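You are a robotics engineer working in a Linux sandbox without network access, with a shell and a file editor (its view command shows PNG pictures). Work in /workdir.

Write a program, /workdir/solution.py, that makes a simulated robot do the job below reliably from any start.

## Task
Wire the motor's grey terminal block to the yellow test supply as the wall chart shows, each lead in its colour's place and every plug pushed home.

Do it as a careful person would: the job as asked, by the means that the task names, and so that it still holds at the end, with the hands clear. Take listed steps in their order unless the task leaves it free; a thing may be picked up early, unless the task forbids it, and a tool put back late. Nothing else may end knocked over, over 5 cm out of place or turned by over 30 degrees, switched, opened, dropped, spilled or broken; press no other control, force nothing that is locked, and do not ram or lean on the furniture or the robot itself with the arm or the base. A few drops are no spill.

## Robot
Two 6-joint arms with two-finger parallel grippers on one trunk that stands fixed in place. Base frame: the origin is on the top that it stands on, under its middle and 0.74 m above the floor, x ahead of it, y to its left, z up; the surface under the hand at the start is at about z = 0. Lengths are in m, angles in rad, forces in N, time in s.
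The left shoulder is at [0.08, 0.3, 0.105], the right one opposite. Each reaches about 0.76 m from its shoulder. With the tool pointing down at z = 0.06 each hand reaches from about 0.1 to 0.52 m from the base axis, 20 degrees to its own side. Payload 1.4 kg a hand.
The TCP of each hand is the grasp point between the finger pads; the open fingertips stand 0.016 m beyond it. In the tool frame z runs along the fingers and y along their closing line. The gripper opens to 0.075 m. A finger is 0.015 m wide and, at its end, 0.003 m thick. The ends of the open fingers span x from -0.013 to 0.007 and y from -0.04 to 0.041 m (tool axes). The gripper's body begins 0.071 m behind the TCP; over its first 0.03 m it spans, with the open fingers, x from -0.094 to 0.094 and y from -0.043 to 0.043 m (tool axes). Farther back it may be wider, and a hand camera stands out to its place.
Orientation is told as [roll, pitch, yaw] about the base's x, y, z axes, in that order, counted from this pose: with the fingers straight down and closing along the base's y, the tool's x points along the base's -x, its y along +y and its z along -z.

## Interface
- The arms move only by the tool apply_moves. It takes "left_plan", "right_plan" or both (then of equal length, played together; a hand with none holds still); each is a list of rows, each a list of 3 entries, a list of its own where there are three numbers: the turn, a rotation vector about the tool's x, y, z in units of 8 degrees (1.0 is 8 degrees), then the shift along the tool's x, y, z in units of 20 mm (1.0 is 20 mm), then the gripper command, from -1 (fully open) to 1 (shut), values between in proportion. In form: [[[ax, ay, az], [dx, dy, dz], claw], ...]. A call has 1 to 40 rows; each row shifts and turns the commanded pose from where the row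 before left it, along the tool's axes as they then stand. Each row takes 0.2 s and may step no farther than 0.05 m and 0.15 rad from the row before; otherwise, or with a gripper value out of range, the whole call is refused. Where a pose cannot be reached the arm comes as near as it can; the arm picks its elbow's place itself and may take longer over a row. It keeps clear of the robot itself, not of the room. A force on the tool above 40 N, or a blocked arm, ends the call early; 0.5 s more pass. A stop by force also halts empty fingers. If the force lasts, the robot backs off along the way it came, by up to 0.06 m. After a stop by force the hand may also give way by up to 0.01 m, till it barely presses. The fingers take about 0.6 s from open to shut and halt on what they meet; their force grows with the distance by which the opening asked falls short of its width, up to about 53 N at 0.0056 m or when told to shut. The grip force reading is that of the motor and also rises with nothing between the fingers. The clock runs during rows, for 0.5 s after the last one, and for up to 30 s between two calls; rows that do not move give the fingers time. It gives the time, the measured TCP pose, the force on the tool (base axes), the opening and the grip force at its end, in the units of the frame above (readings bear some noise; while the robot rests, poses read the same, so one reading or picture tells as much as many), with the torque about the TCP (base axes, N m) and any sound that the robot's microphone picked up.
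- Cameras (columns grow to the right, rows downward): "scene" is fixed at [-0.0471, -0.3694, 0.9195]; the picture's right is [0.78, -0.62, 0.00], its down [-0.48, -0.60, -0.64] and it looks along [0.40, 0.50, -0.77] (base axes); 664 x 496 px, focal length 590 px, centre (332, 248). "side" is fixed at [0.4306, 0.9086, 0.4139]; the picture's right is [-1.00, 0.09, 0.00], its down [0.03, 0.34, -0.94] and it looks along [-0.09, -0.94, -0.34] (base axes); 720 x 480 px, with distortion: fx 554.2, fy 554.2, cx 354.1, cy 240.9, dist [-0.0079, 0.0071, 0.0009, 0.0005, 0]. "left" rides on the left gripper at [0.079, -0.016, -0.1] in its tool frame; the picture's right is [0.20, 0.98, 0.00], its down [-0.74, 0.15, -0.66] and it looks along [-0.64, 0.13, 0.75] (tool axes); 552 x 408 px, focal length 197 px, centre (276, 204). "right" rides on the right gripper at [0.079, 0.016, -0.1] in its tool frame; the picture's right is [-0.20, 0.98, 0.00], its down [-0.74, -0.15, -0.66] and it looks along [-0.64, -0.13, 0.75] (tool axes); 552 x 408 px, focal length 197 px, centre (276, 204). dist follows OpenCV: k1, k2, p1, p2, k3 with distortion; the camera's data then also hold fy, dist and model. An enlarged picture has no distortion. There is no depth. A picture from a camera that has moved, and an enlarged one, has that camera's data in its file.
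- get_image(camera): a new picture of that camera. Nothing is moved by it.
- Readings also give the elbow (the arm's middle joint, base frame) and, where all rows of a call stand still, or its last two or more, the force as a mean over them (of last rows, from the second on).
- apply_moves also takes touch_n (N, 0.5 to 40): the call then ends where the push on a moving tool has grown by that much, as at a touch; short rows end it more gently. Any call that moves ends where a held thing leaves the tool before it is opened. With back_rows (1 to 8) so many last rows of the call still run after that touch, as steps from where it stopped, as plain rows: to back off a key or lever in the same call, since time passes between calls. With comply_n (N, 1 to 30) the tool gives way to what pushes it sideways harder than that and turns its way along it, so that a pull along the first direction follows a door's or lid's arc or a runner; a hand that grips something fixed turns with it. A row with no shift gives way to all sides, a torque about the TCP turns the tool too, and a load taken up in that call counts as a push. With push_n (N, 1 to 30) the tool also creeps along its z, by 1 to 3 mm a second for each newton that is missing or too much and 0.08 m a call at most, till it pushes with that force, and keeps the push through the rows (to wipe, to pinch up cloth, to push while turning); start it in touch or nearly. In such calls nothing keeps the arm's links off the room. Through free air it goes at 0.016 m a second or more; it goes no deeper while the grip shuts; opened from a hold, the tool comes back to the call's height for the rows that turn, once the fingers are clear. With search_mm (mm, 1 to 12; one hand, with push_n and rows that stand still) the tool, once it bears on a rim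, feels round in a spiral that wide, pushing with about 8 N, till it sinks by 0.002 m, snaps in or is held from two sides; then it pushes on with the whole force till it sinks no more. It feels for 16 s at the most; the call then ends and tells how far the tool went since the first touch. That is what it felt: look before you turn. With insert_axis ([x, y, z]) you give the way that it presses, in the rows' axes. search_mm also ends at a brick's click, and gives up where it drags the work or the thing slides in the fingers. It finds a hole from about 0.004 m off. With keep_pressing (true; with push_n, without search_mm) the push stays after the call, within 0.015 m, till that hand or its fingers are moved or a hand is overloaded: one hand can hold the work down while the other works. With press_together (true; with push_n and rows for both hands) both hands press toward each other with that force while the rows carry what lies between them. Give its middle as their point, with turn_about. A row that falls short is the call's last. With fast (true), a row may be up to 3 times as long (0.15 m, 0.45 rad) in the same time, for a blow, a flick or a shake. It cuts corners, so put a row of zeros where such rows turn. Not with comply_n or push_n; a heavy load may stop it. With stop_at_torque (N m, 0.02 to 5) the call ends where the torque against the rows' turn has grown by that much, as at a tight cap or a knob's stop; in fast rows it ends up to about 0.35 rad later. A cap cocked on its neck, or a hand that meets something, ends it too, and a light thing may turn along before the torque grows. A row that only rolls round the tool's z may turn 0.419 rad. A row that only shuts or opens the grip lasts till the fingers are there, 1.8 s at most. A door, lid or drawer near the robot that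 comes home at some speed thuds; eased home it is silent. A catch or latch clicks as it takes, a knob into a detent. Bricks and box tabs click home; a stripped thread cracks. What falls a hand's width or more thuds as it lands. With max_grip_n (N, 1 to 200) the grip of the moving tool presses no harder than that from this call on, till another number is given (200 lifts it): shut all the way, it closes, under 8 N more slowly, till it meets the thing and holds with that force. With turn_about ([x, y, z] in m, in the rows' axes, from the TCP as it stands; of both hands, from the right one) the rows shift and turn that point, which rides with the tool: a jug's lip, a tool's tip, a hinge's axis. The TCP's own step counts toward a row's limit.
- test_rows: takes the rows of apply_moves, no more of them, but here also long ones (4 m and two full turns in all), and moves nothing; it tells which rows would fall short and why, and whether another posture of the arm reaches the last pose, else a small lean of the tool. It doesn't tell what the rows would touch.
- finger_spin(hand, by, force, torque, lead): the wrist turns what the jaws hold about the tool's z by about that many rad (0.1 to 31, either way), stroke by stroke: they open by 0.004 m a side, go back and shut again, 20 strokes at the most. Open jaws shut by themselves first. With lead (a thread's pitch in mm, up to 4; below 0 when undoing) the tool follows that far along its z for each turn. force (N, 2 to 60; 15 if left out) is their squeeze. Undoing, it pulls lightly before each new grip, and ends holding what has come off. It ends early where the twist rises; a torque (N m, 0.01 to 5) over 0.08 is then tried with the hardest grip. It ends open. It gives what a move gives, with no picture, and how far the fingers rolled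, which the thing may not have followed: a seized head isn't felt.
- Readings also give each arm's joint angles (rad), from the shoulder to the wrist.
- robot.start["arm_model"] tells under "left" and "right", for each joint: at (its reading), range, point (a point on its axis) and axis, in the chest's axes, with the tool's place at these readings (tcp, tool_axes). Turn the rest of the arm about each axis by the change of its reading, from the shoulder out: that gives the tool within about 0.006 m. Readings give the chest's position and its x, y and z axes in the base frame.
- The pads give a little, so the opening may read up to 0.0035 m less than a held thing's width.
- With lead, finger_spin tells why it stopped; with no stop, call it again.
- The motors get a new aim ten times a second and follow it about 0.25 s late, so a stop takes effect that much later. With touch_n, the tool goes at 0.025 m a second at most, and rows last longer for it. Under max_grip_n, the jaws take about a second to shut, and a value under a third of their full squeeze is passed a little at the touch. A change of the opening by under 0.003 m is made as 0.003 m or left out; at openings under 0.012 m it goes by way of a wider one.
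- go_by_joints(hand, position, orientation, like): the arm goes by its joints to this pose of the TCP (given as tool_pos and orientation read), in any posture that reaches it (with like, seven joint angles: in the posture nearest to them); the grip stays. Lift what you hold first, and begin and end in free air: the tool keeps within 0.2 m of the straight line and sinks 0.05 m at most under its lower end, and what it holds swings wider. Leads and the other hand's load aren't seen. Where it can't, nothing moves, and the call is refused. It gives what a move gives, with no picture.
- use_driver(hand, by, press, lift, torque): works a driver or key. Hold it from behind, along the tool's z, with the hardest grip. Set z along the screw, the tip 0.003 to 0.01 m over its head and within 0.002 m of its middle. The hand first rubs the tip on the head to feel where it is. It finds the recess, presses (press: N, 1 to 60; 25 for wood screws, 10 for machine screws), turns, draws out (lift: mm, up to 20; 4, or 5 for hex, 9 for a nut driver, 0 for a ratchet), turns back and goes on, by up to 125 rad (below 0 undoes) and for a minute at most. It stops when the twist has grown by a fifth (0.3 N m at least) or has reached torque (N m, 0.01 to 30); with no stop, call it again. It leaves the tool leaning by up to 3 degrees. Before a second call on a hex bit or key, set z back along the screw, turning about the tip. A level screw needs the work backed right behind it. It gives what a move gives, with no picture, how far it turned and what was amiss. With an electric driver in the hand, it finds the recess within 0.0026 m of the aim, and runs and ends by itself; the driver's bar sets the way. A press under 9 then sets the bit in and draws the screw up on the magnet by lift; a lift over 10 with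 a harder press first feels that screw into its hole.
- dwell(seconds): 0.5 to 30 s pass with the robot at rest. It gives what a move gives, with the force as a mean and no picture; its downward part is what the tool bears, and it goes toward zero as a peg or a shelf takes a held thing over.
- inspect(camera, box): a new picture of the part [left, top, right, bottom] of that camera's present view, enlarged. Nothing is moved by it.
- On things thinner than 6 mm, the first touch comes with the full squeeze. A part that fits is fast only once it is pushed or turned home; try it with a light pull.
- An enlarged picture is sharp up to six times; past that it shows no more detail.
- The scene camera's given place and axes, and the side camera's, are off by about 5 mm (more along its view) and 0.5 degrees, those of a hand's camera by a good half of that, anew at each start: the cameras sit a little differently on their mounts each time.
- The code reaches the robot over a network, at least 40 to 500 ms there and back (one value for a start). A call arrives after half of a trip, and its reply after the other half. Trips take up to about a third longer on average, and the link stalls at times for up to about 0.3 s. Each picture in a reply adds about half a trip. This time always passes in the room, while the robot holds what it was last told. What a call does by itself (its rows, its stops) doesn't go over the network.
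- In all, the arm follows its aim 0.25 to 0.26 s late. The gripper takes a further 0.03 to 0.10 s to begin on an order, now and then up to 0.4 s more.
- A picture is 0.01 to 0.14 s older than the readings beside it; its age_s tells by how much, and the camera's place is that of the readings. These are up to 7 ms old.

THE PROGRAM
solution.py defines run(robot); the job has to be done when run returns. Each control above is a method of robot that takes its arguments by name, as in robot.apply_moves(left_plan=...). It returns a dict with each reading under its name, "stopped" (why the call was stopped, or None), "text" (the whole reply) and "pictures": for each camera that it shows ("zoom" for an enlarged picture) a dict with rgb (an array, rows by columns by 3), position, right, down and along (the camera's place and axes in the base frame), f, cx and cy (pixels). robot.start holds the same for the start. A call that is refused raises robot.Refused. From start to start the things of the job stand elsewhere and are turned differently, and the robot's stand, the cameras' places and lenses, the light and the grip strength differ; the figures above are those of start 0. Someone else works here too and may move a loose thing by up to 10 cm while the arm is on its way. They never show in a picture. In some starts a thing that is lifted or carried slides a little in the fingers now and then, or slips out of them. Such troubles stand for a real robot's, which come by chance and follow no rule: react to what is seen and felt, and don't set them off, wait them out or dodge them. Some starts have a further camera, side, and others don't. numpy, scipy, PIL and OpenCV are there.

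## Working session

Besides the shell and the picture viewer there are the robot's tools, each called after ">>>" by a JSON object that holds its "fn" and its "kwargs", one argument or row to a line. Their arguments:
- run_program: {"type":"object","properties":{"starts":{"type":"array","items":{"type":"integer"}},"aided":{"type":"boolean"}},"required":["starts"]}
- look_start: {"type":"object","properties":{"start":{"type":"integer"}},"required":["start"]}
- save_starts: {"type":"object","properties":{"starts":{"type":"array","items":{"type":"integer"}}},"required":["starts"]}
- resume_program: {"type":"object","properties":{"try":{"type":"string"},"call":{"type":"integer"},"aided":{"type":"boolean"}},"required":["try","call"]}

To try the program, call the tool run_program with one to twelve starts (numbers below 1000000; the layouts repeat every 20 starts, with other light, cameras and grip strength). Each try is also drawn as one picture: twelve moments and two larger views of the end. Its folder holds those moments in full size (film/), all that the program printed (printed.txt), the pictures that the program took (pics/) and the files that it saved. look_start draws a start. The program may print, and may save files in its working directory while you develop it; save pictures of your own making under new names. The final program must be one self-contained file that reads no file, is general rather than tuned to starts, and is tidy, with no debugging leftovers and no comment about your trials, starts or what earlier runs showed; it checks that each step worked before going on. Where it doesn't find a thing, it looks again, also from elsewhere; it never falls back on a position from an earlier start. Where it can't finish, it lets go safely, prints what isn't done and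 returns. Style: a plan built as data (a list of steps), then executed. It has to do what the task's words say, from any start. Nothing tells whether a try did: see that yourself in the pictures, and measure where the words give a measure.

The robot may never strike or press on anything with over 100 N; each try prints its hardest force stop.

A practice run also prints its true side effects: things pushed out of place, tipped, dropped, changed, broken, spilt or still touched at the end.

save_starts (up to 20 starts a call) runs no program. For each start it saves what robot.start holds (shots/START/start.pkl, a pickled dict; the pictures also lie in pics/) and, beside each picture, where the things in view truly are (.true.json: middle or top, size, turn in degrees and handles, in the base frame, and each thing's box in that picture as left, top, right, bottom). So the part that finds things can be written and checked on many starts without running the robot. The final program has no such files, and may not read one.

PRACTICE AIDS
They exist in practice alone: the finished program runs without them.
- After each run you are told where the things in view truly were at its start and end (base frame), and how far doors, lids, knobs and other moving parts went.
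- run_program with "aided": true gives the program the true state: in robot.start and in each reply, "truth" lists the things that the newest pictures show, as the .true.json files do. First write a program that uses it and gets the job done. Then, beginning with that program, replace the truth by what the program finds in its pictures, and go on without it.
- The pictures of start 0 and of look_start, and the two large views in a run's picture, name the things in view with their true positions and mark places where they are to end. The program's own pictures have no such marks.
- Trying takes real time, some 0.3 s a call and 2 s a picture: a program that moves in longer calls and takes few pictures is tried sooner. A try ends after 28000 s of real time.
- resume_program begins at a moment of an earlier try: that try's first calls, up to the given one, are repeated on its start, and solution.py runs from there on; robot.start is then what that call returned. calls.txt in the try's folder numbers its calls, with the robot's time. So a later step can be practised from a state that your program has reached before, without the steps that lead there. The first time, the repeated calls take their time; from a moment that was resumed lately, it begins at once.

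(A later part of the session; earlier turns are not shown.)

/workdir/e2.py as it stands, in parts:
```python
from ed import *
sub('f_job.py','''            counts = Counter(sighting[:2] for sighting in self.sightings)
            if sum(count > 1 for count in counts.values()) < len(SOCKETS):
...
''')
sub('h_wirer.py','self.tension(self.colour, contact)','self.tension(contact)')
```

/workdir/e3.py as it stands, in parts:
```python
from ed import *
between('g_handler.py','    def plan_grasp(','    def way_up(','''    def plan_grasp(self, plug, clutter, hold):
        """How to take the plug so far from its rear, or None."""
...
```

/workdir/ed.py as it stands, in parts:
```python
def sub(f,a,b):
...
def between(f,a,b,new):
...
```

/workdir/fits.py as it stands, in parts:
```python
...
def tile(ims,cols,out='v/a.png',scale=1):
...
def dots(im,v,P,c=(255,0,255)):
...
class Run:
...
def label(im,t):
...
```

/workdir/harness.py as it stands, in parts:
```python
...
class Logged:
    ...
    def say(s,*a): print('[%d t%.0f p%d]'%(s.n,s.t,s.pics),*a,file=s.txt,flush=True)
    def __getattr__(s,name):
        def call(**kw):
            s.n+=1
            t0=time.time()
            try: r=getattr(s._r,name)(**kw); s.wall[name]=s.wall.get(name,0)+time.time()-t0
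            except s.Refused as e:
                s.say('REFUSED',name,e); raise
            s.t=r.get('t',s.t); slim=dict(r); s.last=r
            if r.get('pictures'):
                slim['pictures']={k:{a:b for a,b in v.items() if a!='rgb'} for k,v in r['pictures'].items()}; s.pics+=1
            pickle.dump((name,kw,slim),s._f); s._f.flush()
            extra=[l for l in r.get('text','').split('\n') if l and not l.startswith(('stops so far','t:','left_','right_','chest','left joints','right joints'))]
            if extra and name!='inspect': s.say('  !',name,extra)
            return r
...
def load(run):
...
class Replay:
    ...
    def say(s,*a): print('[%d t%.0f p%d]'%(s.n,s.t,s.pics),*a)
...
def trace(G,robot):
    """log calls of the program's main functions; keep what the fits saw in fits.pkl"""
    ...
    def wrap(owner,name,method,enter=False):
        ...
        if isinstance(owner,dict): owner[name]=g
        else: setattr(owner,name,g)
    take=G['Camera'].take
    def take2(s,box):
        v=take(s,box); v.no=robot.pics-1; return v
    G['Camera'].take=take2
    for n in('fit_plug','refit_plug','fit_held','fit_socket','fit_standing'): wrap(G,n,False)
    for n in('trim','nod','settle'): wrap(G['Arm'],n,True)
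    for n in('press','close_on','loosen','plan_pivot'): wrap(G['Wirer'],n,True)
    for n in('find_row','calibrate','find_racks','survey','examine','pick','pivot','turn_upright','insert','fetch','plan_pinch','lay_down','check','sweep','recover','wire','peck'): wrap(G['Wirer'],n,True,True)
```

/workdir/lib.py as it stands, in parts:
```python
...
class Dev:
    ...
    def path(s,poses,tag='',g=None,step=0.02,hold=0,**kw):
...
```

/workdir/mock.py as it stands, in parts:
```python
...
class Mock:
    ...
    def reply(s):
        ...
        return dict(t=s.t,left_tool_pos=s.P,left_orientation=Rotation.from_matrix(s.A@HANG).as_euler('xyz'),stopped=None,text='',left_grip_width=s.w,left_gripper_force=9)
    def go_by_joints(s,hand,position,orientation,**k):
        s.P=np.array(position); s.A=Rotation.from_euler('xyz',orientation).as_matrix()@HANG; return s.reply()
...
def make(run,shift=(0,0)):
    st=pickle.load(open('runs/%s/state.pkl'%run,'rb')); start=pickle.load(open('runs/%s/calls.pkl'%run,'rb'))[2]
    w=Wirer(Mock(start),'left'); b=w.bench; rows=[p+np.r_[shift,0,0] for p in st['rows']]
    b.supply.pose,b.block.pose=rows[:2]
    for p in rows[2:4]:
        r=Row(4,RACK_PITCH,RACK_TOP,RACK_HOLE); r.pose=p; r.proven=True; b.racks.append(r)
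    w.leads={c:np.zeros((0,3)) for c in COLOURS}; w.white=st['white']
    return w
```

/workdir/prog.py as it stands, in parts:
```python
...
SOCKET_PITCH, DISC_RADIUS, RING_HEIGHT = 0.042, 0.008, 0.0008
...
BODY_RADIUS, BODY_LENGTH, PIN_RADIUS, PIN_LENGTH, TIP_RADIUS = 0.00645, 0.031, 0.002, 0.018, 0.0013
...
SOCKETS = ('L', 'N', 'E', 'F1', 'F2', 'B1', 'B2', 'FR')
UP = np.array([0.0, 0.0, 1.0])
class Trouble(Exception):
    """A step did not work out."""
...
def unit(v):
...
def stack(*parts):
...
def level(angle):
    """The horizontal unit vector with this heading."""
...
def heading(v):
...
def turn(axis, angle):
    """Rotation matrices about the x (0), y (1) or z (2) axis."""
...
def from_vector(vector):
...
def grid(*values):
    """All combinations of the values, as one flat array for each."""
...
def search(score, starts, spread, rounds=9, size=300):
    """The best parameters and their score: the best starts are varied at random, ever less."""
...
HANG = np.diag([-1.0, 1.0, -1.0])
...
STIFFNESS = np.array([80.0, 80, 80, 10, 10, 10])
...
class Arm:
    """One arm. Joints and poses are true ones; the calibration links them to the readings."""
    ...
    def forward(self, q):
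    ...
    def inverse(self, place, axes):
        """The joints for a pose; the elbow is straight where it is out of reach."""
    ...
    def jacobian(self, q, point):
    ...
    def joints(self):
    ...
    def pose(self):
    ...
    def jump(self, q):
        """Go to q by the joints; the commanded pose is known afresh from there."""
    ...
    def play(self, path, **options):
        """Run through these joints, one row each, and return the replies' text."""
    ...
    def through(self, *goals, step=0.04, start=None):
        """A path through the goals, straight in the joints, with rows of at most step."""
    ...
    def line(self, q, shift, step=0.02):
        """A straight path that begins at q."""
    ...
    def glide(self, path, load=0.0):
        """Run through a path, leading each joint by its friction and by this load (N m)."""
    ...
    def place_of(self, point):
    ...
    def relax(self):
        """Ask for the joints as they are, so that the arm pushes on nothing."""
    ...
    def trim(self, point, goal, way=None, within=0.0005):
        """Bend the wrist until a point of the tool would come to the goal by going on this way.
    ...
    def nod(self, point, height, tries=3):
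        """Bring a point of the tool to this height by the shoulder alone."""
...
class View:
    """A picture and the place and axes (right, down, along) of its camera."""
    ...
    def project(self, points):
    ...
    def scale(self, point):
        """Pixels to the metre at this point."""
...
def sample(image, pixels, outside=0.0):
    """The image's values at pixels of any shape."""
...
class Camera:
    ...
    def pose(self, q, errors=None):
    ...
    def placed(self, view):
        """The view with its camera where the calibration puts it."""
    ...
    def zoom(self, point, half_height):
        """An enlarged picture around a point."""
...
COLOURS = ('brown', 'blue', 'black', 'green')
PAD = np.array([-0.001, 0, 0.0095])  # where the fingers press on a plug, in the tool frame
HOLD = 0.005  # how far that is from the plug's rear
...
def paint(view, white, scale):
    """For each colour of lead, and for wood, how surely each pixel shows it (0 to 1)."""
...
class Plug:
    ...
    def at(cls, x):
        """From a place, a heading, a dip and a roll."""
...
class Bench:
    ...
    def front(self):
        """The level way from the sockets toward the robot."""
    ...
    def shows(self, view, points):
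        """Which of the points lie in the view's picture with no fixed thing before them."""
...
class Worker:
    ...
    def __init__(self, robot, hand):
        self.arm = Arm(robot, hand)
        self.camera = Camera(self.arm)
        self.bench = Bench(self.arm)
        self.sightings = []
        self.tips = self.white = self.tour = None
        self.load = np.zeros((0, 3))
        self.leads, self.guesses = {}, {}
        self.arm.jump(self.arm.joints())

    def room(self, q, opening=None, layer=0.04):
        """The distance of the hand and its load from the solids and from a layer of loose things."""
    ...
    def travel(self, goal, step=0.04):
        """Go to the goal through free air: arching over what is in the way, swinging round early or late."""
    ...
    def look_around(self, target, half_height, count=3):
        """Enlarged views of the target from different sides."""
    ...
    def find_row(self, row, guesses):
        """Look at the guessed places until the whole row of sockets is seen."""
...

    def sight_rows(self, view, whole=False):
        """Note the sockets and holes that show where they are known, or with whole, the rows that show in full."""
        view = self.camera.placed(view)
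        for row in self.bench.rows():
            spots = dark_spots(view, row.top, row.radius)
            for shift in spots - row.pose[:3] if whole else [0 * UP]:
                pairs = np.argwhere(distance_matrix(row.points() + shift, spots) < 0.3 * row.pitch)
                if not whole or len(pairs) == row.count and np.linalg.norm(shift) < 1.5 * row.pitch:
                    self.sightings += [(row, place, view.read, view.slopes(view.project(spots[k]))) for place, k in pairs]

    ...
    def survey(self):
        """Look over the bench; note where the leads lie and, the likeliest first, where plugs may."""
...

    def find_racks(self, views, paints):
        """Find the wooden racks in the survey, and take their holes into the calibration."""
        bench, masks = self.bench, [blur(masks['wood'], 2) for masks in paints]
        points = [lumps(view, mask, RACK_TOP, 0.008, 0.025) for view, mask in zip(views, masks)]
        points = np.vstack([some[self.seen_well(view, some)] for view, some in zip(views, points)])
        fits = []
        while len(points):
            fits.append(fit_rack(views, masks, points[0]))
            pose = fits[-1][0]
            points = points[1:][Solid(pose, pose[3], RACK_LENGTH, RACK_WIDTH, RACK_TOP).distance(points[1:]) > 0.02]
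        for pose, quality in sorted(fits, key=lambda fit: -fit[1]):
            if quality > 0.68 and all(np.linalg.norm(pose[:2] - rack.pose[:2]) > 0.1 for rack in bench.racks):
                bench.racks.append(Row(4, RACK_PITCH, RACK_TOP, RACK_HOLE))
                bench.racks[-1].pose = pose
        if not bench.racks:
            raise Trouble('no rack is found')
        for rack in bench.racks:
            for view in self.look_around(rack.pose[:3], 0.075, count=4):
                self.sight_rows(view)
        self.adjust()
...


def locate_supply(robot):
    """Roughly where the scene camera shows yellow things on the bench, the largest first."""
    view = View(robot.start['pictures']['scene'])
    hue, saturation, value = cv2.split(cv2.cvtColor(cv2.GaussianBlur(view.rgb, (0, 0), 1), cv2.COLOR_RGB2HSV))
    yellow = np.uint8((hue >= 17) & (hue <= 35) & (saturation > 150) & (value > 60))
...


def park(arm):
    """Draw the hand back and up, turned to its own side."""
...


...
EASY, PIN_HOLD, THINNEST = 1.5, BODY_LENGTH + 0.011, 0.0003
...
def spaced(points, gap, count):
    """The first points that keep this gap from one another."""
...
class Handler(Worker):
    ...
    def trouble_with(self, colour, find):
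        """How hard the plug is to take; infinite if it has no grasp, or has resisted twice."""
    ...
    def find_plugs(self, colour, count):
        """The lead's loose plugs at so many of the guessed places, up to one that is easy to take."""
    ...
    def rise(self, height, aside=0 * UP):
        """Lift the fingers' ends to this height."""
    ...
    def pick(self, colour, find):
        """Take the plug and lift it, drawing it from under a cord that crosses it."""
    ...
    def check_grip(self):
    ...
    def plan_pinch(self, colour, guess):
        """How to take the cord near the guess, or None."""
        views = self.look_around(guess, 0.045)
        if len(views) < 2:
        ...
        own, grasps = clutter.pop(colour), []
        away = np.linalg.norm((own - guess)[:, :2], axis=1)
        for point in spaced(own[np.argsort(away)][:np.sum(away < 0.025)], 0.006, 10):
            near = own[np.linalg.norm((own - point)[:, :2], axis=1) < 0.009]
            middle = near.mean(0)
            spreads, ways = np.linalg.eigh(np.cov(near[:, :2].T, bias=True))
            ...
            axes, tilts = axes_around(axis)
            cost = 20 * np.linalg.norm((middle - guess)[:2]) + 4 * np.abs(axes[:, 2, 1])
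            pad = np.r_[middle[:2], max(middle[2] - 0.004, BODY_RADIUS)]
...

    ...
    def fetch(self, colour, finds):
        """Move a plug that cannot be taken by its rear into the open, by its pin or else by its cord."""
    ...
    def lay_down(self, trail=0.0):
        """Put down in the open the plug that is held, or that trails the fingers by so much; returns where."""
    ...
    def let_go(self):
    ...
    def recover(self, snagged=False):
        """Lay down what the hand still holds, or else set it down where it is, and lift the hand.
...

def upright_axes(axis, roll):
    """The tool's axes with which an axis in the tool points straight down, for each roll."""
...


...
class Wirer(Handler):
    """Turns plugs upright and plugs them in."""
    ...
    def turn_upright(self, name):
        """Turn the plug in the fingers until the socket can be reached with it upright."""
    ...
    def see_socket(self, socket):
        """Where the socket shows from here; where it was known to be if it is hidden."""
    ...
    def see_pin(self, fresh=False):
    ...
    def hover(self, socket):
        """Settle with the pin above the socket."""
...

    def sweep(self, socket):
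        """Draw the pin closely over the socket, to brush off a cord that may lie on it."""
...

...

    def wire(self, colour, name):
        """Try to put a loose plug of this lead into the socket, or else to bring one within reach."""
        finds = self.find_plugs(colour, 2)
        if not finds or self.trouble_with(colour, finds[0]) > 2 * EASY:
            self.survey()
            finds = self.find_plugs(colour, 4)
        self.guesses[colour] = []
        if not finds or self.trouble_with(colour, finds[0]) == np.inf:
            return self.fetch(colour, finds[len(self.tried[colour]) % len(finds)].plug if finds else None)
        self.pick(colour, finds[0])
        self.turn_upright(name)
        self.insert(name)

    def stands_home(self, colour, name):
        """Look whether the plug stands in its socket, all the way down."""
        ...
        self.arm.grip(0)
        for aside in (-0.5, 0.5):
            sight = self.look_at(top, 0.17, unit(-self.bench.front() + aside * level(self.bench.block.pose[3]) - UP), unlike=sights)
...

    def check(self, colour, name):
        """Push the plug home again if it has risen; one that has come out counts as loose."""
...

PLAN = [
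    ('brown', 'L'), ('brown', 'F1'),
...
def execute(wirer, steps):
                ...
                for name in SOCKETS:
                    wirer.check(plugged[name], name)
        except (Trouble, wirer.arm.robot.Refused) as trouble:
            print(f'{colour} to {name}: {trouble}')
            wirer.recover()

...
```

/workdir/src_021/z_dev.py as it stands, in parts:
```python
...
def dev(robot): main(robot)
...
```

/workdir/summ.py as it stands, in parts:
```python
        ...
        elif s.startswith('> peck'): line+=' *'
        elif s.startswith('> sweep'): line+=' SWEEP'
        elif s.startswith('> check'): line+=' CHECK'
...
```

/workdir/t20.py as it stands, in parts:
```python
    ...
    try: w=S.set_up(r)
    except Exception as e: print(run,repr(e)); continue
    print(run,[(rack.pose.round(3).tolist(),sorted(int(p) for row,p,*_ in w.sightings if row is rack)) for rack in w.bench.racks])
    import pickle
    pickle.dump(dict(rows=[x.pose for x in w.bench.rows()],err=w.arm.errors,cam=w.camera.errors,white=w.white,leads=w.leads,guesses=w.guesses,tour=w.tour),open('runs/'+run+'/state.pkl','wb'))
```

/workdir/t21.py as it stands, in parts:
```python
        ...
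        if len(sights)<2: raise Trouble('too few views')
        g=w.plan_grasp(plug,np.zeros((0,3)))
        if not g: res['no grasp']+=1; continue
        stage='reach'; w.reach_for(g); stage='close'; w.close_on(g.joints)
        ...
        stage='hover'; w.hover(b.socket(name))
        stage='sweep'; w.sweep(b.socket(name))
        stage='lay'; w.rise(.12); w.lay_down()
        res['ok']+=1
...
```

```bash
cd /workdir; cat > tpi.py <<'EOF'
"""offline plan_pinch on the logged looks"""
import sys,re,time
from fits import *
from mock import make
np.set_printoptions(precision=2,suppress=True,linewidth=170)
ims=[]
for run in sys.argv[1:]:
    R=Run('runs/'+run); L=open('runs/'+run+'/dev.txt').read().split('\n'); w=make(run); st=pickle.load(open('runs/%s/state.pkl'%run,'rb')); w.arm.errors=st['err']; w.camera.errors=st['cam']; C=w.camera; arm=w.arm
    def view(no):
        v=R.view(no); axes=v.axes@C.nominal[1].T; v.read=arm.inverse(v.place-axes@C.nominal[0],axes); return C.placed(v)
    for l in L:
        m=re.search(r'p(\d+)\] +> plan_pinch \((\w+) \[(.*?)\]',l)
        if m:
            views=[view(int(m[1])+k) for k in range(3)]; w.look_around=lambda *a:views; guess=np.array(m[3].split(),float)
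            g=w.plan_pinch(m[2],guess); v=max(views,key=lambda v:unit(v.place-guess)[2]); im=v.rgb.copy(); dots(im,v,guess,(255,255,0)); t='none'
            if g:
                pl,ax=arm.forward(g.joints); dots(im,v,pl+stack(*grid((-.005,.001,.007),(-.01,.01),.016))@ax.T); t='z%.0f c%.1f'%((pl+ax@PAD)[2]*1e3,g.cost)
            ims.append(label(im[24:384,96:456],'%s %s %s'%(run[-2:],m[2],t)))
print(len(ims)); tile(ims,8,scale=.62)
EOF
python3 tpi.py 021_start3{0,1,2,3,4,5}
```

```text
32
```

View /workdir/v/a.png

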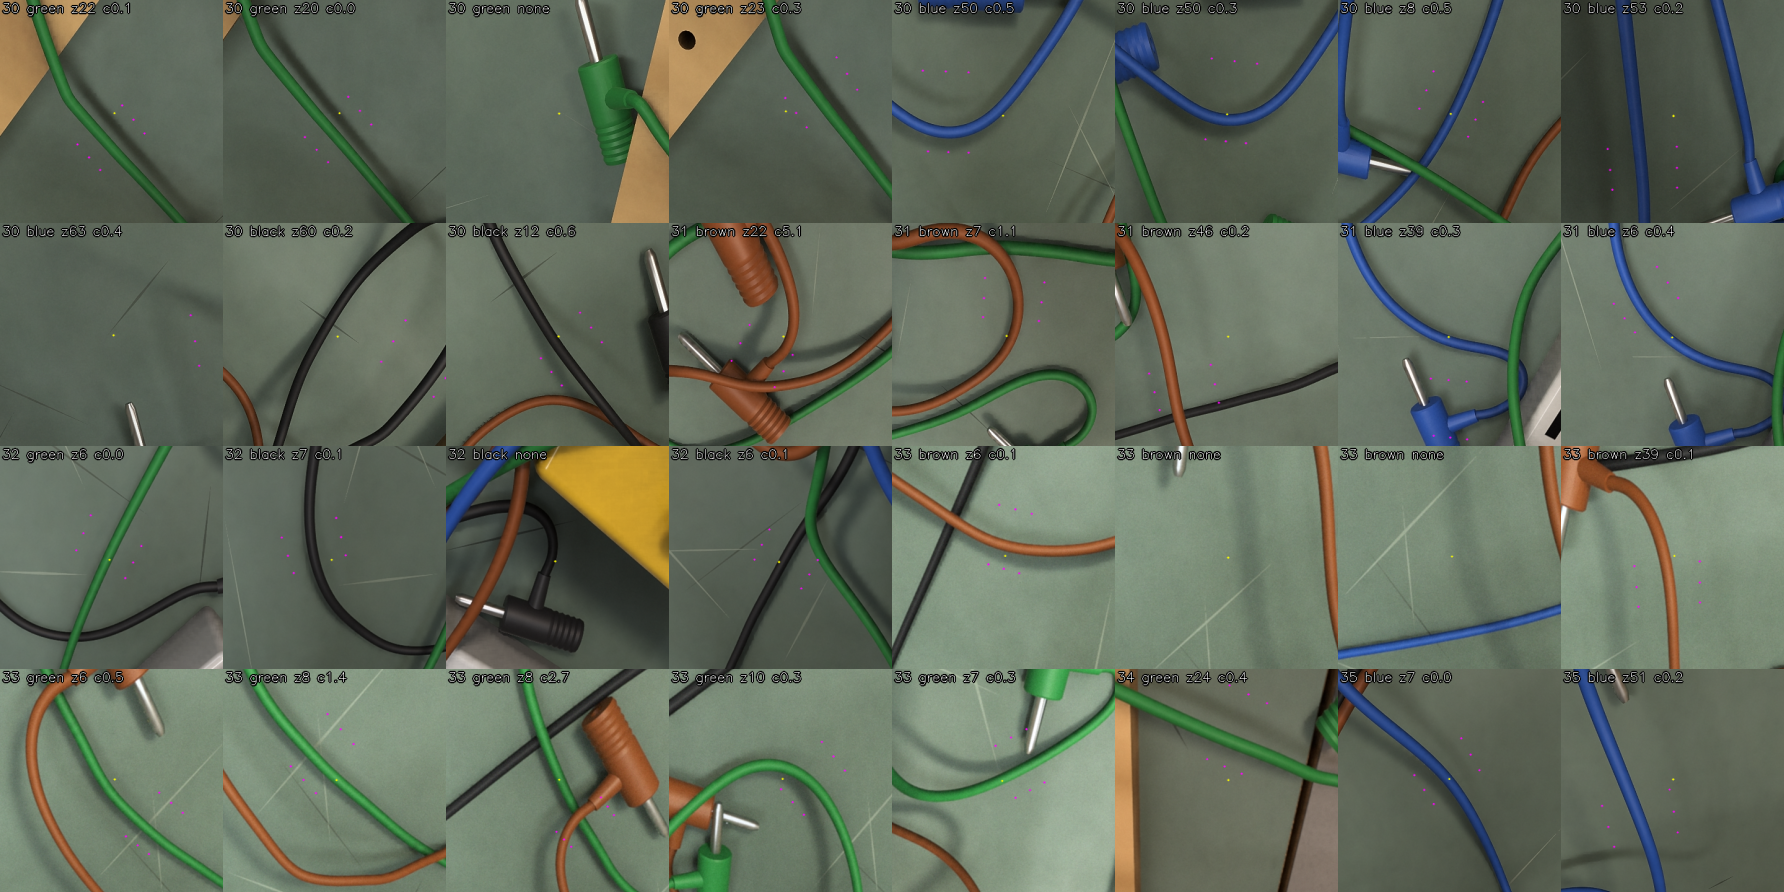

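```bash
cd /workdir; sed -e 's/^            g=w.plan_pinch.*/            g=w.plan_pinch(m[2],guess)\n            if g and (arm.forward(g.joints)[0]+arm.forward(g.joints)[1]@PAD)[2]>.03:\n              pl,ax=arm.forward(g.joints); own=w.clutter(views,guess,.04)[1][m[2]]\n              for v in views:\n                im=v.rgb.copy(); dots(im,v,own[::3],(255,255,0)); dots(im,v,pl+ax@PAD+np.outer(np.linspace(0,.004,5),UP),(255,0,0)); ims.append(label(im,"%s %d z%.0f"%(run[-2:],v.no,(pl+ax@PAD)[2]*1e3)))\n            continue/' -e 's/tile(ims,8,scale=.62)/tile(ims,6,scale=.55)/' tpi.py > tpi2.py; python3 tpi2.py 021_start3{0,1,2,3,4,5}
```

```text
27
```

View /workdir/v/a.png

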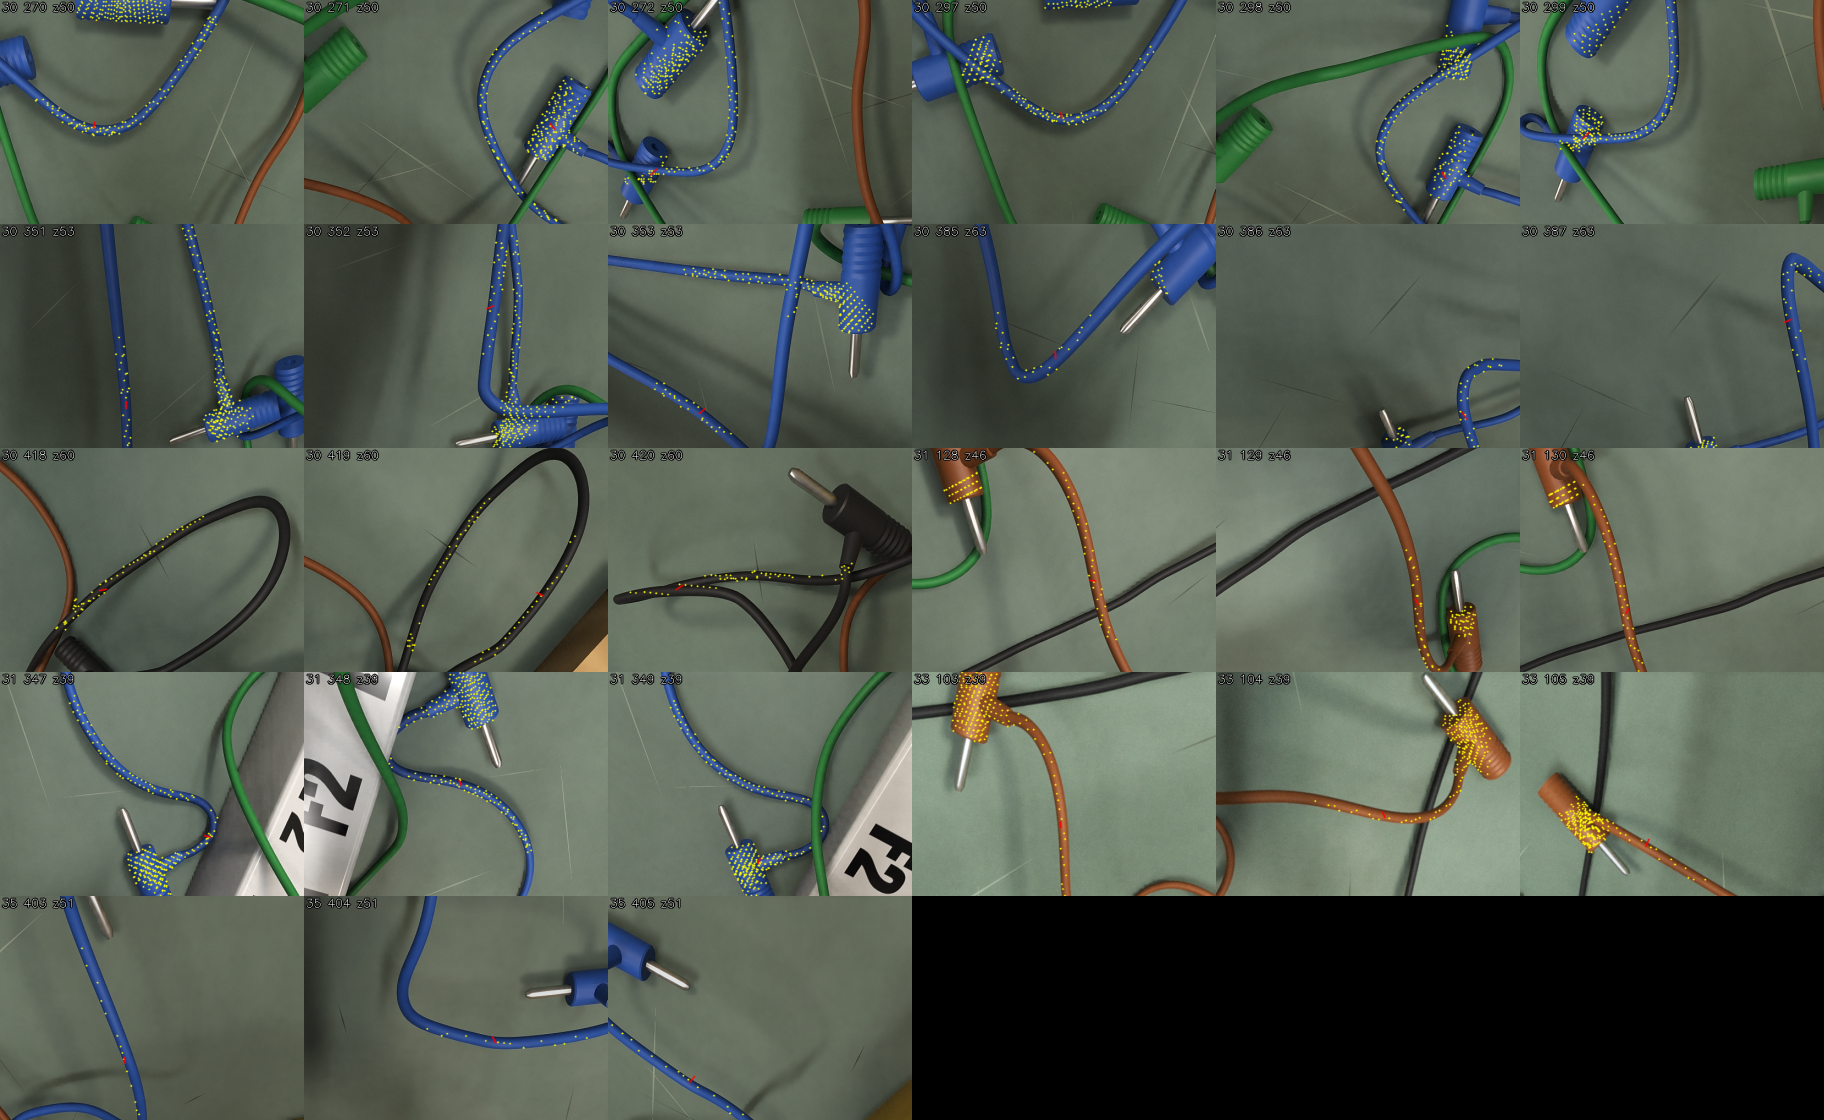

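```bash
cd /workdir; cat > e4.py <<'EOF'
from ed import *
g='g_handler.py'
sub(g,'views = self.look_around(guess, 0.045)','views = self.look_around(guess, 0.05, count=4)')
sub(g,'''        away = np.linalg.norm((own - guess)[:, :2], axis=1)
        for point in spaced(own[np.argsort(away)][:np.sum(away < 0.025)], 0.006, 10):
            near = own[np.linalg.norm((own - point)[:, :2], axis=1) < 0.009]
''','''        away = np.linalg.norm((own - guess) * [1, 1, 0.5], axis=1)
        for point in spaced(own[np.argsort(away)][:np.sum(away < 0.04)], 0.006, 12):
            near = own[np.linalg.norm((own - point) * [1, 1, 0.6], axis=1) < 0.009]
''')
sub(g,'cost = 20 * np.linalg.norm((middle - guess)[:2]) +','cost = 20 * np.linalg.norm(middle - guess) +')
h='h_wirer.py'
between(h,'PUSH = ','def upright_axes','''TOUCH_DEPTH = 0.0033  # how far below a surface the pin's tip is reckoned to be when it stands on it
PUSH = [  # the force (N), how deep the pin must be for it (m), and how far the hand rocks (rad)
    (8, -1, 0), (13, -1, 0), (17, 0.006, 0), (20, 0.009, 0), (24, 0.009, 0), (28, 0.009, 0),
    (26, 0.009, 0.03), (30, 0.009, 0.05), (32, 0.009, 0.08)]
PECKS = [(0, 0), (0, 0), (0.001, 0), (0, 0.001), (-0.001, 0), (0, -0.001)]  # along and across the line of sight
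SWEEPS = [0, 2.3, -0.8]  # the ways to brush a cord off a socket, as angles from the front


''')
between(h,'    def sweep(','    def wire(','''    def line_up(self, socket):
        """Bring the pin above the socket by eye; returns where the socket shows."""
        for fresh in (True, False):
            self.hover(socket)
            if not self.see_pin(fresh):
                raise Trouble('the plug is not seen in the fingers')
            socket = self.see_socket(socket)
        return socket

    def covered(self, socket):
        """Whether the cord of another lead runs across the socket."""
        view = self.camera.zoom(socket, 0.02)
        masks = paint(view, self.white, view.scale(socket))
        ring = view.project(socket + (DISC_RADIUS + 0.0025) * level(np.arange(72) * np.pi / 36))
        return any(np.mean(sample(masks[colour], ring) > 0.7) > 0.1 for colour in COLOURS if colour != self.colour)

    def sweep(self, socket, angle):
        """Draw the pin closely past the socket's mouth, to brush off a cord that lies there."""
        arm, tip, way = self.arm, self.held.tip(), turn(2, angle) @ self.bench.front()
        start = socket - 0.015 * way + 0.004 * np.cross(UP, way)
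        arm.nod(tip, socket[2] + 0.015)
        arm.glide(arm.line(arm.joints(), (start - arm.place_of(tip)) * [1, 1, 0] + 0.001 * UP))
        for _ in range(3):
            arm.nod(tip, socket[2] - TOUCH_DEPTH + 0.0015)
            arm.glide(arm.line(arm.joints(), 0.016 * way, step=0.008))
        self.rise(arm.place_of(PAD)[2] + 0.025)

    def press(self, place, axes, force, rock=0.0):
        """Press down along the pin, which stands at this place; tells whether the plug snapped home."""
        arm, tip = self.arm, self.held.tip()
        leans = rock * level(np.arange(9) * np.pi / 3) * np.array([0.5] + [1] * 7 + [0])[:, None]
        axes = from_vector(leans[::1 if rock else 9]) @ axes
        q = arm.inverse(np.r_[place[:2], arm.place_of(tip)[2]] - axes @ tip, axes)
        goals = q - force * arm.jacobian(q[-1], tip)[2] / STIFFNESS
        return 'snap' in arm.play(arm.through(*goals, step=0.008) + [goals[-1]])

    def push(self, place, axes):
        """Press ever harder, and straight once the pin is in; then ease off. Tells whether the plug is home."""
        arm, home = self.arm, False
        upright = from_vector(np.cross(axes @ turn(1, -0.012) @ self.held.axis, -UP)) @ axes
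        for force, deep, rock in PUSH:
            off = arm.place_of(self.held.tip()) - place
            if home or -off[2] < deep or -off[2] < 0.009 and np.hypot(*off[:2]) > 0.003 + force / 6000:
                break
            axes = upright if deep > 0 else axes
            home = self.press(place, axes, force, rock)
        for force in (22, 15, 6, 0, -3, 0) if home else (force / 2, 5, 0):
            self.press(place, axes, force)
        return home

    def peck(self, socket, depth, lead):
        """Set the pin down where it shows in line with the socket's mouth, and push.

        Returns whether the plug went home, and where the pin stands, from the point aimed at.
        """
        arm, tip = self.arm, self.held.tip()
        for _ in range(2):
            socket = self.see_socket(socket)
            sight = socket - self.camera.whole.place
            goal = socket - depth * sight / sight[2]
            if not arm.trim(tip, goal + lead):
                break
        arm.nod(tip, goal[2] - 0.002, tries=1)
        place, axes = arm.pose()
        home = self.push(np.r_[(place + axes @ tip)[:2], socket[2]], axes)
        arm.relax()
        return home, arm.place_of(tip) - goal

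    def seek(self, socket):
        """Peck for the socket's mouth, learning from each miss; tells whether the plug went home."""
        arm, depth, drift = self.arm, TOUCH_DEPTH, 0 * UP
        arm.trim(self.held.tip(), socket, within=0.001)
        axes = turn(2, heading(socket - self.camera.whole.place))
        for count, aside in enumerate(PECKS):
            arm.nod(self.held.tip(), socket[2] + 0.007)
            self.see_pin(fresh=count > 0)
            lead = axes[:, :2] @ aside - drift
            home, off = self.peck(socket, depth, lead)
            self.check_grip()
            if home or off[2] < -0.006:
                return home
            depth = np.clip(depth + 0.0005 - off[2], 0.0015, 0.0065)
            drift += ((off - lead).clip(-0.002, 0.002) * [1, 1, 0] - drift) / (count + 1.4)
        return False

    def insert(self, name):
        """Guide the upright plug into the socket, push it home and let go."""
        socket, sweeps, misses = self.bench.socket(name), list(SWEEPS), 0
        while misses < 2:
            socket = self.line_up(socket)
            if sweeps and self.covered(socket):
                self.sweep(socket, sweeps.pop(0))
            elif self.seek(socket):
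                self.bench.plugged[name] = self.colour
                return self.let_go()
            else:
                misses += 1
                self.rise(socket[2] + PIN_LENGTH + BODY_LENGTH + 0.015)
                if sweeps and misses < 2:
                    self.sweep(socket, sweeps.pop(0))
        raise Trouble('the plug does not go into the socket')

''')
between(h,'    def wire(','    def stands_home(','''    def wire(self, colour, name):
        """Try to put a loose plug of this lead into the socket, or else to bring one within reach."""
        finds = self.find_plugs(colour, 2)
        if not finds or self.trouble_with(colour, finds[0]) > 2 * EASY:
            self.survey()
            finds = self.find_plugs(colour, 4)
        if not finds or self.trouble_with(colour, finds[0]) == np.inf:
            return self.fetch(colour, finds)
        self.pick(colour, finds[0])
        self.turn_upright(name)
        self.insert(name)

''')
between(h,'    def check(',None,'''    def check(self, name):
        """Count a plug that does not stand home as loose, so that it is plugged in afresh."""
        colour = self.bench.plugged[name]
        if not (self.stands_home(colour, name, 0.5) or self.stands_home(colour, name, 0.9)):
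            del self.bench.plugged[name]
            self.guesses[colour] = [self.bench.socket(name) + 0.02 * UP]


''')
sub(h,'def stands_home(self, colour, name):','def stands_home(self, colour, name, spread):')
sub(h,'for aside in (-0.5, 0.5):','for aside in (-spread, spread):')
i='i_plan.py'
between(i,'PLAN = [','TRIES','''PLAN = [  # in an order that leaves no cord lying across a socket that is still to be used
    ('black', 'F2'), ('black', 'B1'), ('green', 'E'), ('blue', 'N'),
    ('brown', 'F1'), ('brown', 'L'), ('blue', 'B2'), ('green', 'FR'),
]
''')
sub(i,'wirer.check(plugged[name], name)','wirer.check(name)')
sub(i,'wirer.recover()','wirer.recover(isinstance(trouble, Snag))')
EOF
python3 e4.py; bash mk.sh; cat > cov2.py <<'EOF'
import pickle
from prog import *
for c in pickle.load(open('cov.pkl','rb')):
    v=c['v']; s=c['f'][2]; masks=paint(v,c['white'],v.scale(s)); ring=v.project(s+(DISC_RADIUS+.0025)*level(np.arange(72)*np.pi/36))
    r={k:round(float(np.mean(sample(masks[k],ring)>.7)),2) for k in COLOURS}
    if max(r.values())>0: print(c['run'][-2:],c['col'],c['no'],{k:x for k,x in r.items() if x})
EOF
python3 - <<'EOF'
import sys; sys.path.insert(0,'/workdir')
exec(open('/workdir/cov2.py').read())
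EOF
```

```text
31 blue N 258 {'blue': 0.17}
31 blue N 296 {'brown': 0.1}
31 blue N 315 {'brown': 0.07}
32 blue N 221 {'blue': 0.12}
32 black B1 340 {'black': 0.04}
34 black B1 256 {'blue': 0.15, 'black': 0.17}
34 black B1 276 {'blue': 0.17, 'black': 0.12}
34 black B1 322 {'blue': 0.17, 'black': 0.14}
34 black B1 342 {'blue': 0.15, 'black': 0.17}
34 black B1 391 {'blue': 0.11, 'black': 0.04}
34 black B1 411 {'blue': 0.11, 'black': 0.03}
35 brown L 58 {'black': 0.03}
```

```bash
cd /workdir; cat > e5.py <<'EOF'
from ed import *
h='h_wirer.py'
sub(h,"> 0.7) > 0.1 for colour","> 0.7) > 0.08 for colour")
sub(h,'''        leans = rock * level(np.arange(9) * np.pi / 3) * np.array([0.5] + [1] * 7 + [0])[:, None]
        axes = from_vector(leans[::1 if rock else 9]) @ axes
''','''        axes = from_vector(rock * ROCKING if rock else ROCKING[-1:]) @ axes
''')
sub(h,'PECKS = [','''ROCKING = level(np.arange(15) * np.pi / 6) * np.r_[0.5, np.ones(12), 0.5, 0][:, None]
PECKS = [''')
sub(h,'''            self.check_grip()
            if home or off[2] < -0.006:
''','''            if home or off[2] < -0.006:
''')
sub(h,'''        self.turn_upright(name)
        self.insert(name)
''','''        self.turn_upright(name)
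        self.guesses[colour] = [self.bench.socket(name) + 0.02 * UP]
        self.insert(name)
        self.guesses[colour] = []
''')
f='f_job.py'
sub(f,'''        self.arm.jump(self.arm.joints())

    def room''','''        self.arm.reply = robot.dwell(seconds=0.5)
        self.arm.jump(self.arm.joints())

    def room''')
sub(f,'''    def sight_rows(''','''    def find_sockets(self):
        """Find the supply's sockets where the scene camera shows yellow or else in a sweep, then the block's."""
        arm, supply = self.arm, self.bench.supply
        scene = View(arm.robot.get_image(camera='scene')['pictures']['scene'])
        self.find_row(supply, yellow_things(scene) + [arm.base + 0.35 * level(angle) for angle in (0, 0.7, -0.7)])
        self.find_row(self.bench.block, [supply.pose[:3] + step * level(supply.pose[3]) for step in (0.245, 0.2, 0.3)])

    def sight_rows(''')
sub(f,'''    def find_racks(self, views, paints):
        """Find the wooden racks in the survey, and take their holes into the calibration."""
''','''    def find_racks(self):
        """Find the wooden racks in a survey, and take their holes into the calibration."""
        views, paints = self.survey()
''')
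sub(f,'''        if not bench.racks:
            raise Trouble('no rack is found')
''','')
between(f,'''

def locate_supply''','''    hue, sat''','''        if not any(rack.proven for rack in bench.racks):
            raise Trouble('no rack is found')

    def withdraw(self):
        self.travel(rest_pose(self.arm, 0))


def yellow_things(view):
    """Roughly where the view shows yellow things on the bench, the largest first."""
''')
between(f,'def park(',None,'''def rest_pose(arm, yaw):
    """The joints with the hand drawn back and up, turned so far to its own side."""
    yaw *= arm.side
    return arm.inverse(arm.base + 0.22 * level(yaw) + 0.2 * UP, turn(2, yaw) @ turn(1, -0.4) @ HANG)


''')
between('i_plan.py','PLAN = [',None,'''PREPARATION = [Wirer.find_sockets, Wirer.calibrate, Wirer.find_racks]
WIRING = [  # the chart, in an order that leaves no cord lying across a socket that is still to be used
    ('black', 'F2'), ('black', 'B1'), ('green', 'E'), ('blue', 'N'),
    ('brown', 'F1'), ('brown', 'L'), ('blue', 'B2'), ('green', 'FR'),
]
TRIES, TIME_LIMIT = 16, 7000


def prepare(robot):
    """Park the idle arm, and get the working arm to know the bench; None if it cannot."""
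    idle = Arm(robot, 'right')
    idle.jump(rest_pose(idle, 0.7))
    for _ in range(3):
        try:
            wirer = Wirer(robot, 'left')
            for step in PREPARATION:
                step(wirer)
            return wirer
        except Exception as trouble:
            print(f'Getting to know the bench: {trouble}')
    return None


def execute(wirer, steps):
    """Do the steps; one that fails four times waits for the others. Checks all plugs at the end."""
    tries, plugged = Counter(), wirer.bench.plugged
    while wirer.arm.reply['t'] < TIME_LIMIT:
        waiting = [(colour, name) for colour, name in steps if name not in plugged and tries[name] < TRIES]
        if not waiting:
            break
        colour, name = min(waiting, key=lambda step: tries[step[1]] // 4)
        tries[name] += 1
        try:
            wirer.wire(colour, name)
            if len(plugged) == len(steps):
                for socket in SOCKETS:
                    wirer.check(socket)
        except Exception as trouble:
            print(f'The {colour} lead to {name}: {trouble}')
            wirer.recover(isinstance(trouble, Snag))
    with suppress(Trouble, wirer.arm.robot.Refused):
        wirer.withdraw()
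    return plugged


def run(robot):
    wirer = prepare(robot)
    plugged = execute(wirer, WIRING) if wirer else {}
    for colour, name in WIRING:
        if name not in plugged:
            print(f'Not done: the {colour} lead is not plugged into {name}.')
''')
open('/workdir/src/z_dev.py','w').write('''

import sys; sys.path.insert(0,'/workdir')
import harness
main=run
def run(robot):
    robot=harness.Logged(robot); harness.trace(globals(),robot)
    try: dev(robot)
    except Exception:
        import traceback; robot.say(traceback.format_exc())
    robot.say('END',robot.wall,harness.time.time()-robot.t0,harness.time.process_time())
def dev(robot): main(robot)
TIME_LIMIT=2600
''')
s=open('/workdir/harness.py').read()
s=s.replace("""                raise
            finally""","""                raise
            except Exception as e:
                if not getattr(e,'told',0): robot.say('TROUBLE BUG',name,repr(e),traceback.format_exc()); e.told=1
                raise
            finally""")
s=s.replace("for n in('find_row','calibrate',","for n in('seek','withdraw','find_sockets','find_row','calibrate',")
s=s.replace("'recover','wire','peck'): wrap(G['Wirer'],n,True,True)","'recover','wire','peck'): wrap(G['Wirer'],n,True,True)\n    G['PREPARATION'][:]=[getattr(G['Wirer'],f.__name__) for f in G['PREPARATION']]")
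s=s.replace("'loosen','plan_pivot')","'loosen','plan_pivot','covered','stands_home')")
s=s.replace("if r.get('pictures'):","if r.get('pictures') and name=='get_image': slim['pictures']={}\n            elif r.get('pictures'):")
s=s.replace("if extra and name!='inspect'","if extra and name not in('inspect','get_image')")
open('/workdir/harness.py','w').write(s)
s=open('/workdir/summ.py').read()
s=s.replace("elif s.startswith('> sweep')","elif s.startswith('> plan_pinch'): line+=' c'\n        elif s.startswith('covered') and 'True' in s: line+=' COVERED'\n        elif s.startswith('press') and len(s.split(')')[0].split())>2 and not s.split(')')[0].endswith(' 0'): line+='~'\n        elif s.startswith('fit_standing'): line+='(%.1f %.2f)'%(1e3*float(s.split('-> (')[1].split()[0]),float(s.split('-> (')[1].split()[1][:-1]))\n        elif s.startswith('END'): line+=' END t'+t\n        elif s.startswith('> sweep')")
open('/workdir/summ.py','w').write(s)
s=open('/workdir/mock.py').read()
s=s.replace("    def go_by_joints","    def dwell(s,seconds): return s.reply()\n    def go_by_joints").replace("w.white=st['white']","w.guesses={c:[] for c in COLOURS}; w.white=st['white']")
open('/workdir/mock.py','w').write(s)
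s=open('/workdir/t21.py').read()
s=s.replace("np.zeros((0,3)))\n","np.zeros((0,3)),HOLD)\n").replace("w.sweep(b.socket(name))","w.sweep(b.socket(name),SWEEPS[i%3]); w.hover(b.socket(name)); stage='push'; pl,ax=arm.pose(); arm.nod(w.held.tip(),b.socket(name)[2]-.013); pl,ax=arm.pose(); w.push(np.r_[arm.place_of(w.held.tip())[:2],b.socket(name)[2]],ax); w.rise(b.socket(name)[2]+.064)").replace("w.lay_down()","w.lay_down(); w.withdraw()")
open('/workdir/t21.py','w').write(s)
EOF
python3 e5.py; bash mk.sh; python3 -m pyflakes prog.py 2>&1 | head; time python3 t21.py 1 40
```

```text
python3.13: No module named pyflakes
0 20 push the way is out of reach p [0.168 0.379] r0.13 FR tilt 36 q [-1.017  2.355  0.24   0.108  0.444  0.742] rise/line/shifted
4 20 push the way is out of reach p [ 0.178 -0.038] r0.36 FR tilt 32 q [-0.983  2.352  0.24   0.094  0.313  0.561] rise/line/shifted
25 21 push the way is out of reach p [0.19  0.416] r0.17 FR tilt 31 q [-0.75   2.355  0.24   0.038 -0.148 -0.258] rise/line/shifted
Counter({'ok': 31, 'no grasp': 6, 'push: the way is out of reach': 3})
real	0m41.591s
user	0m41.213s
sys	0m0.167s
```

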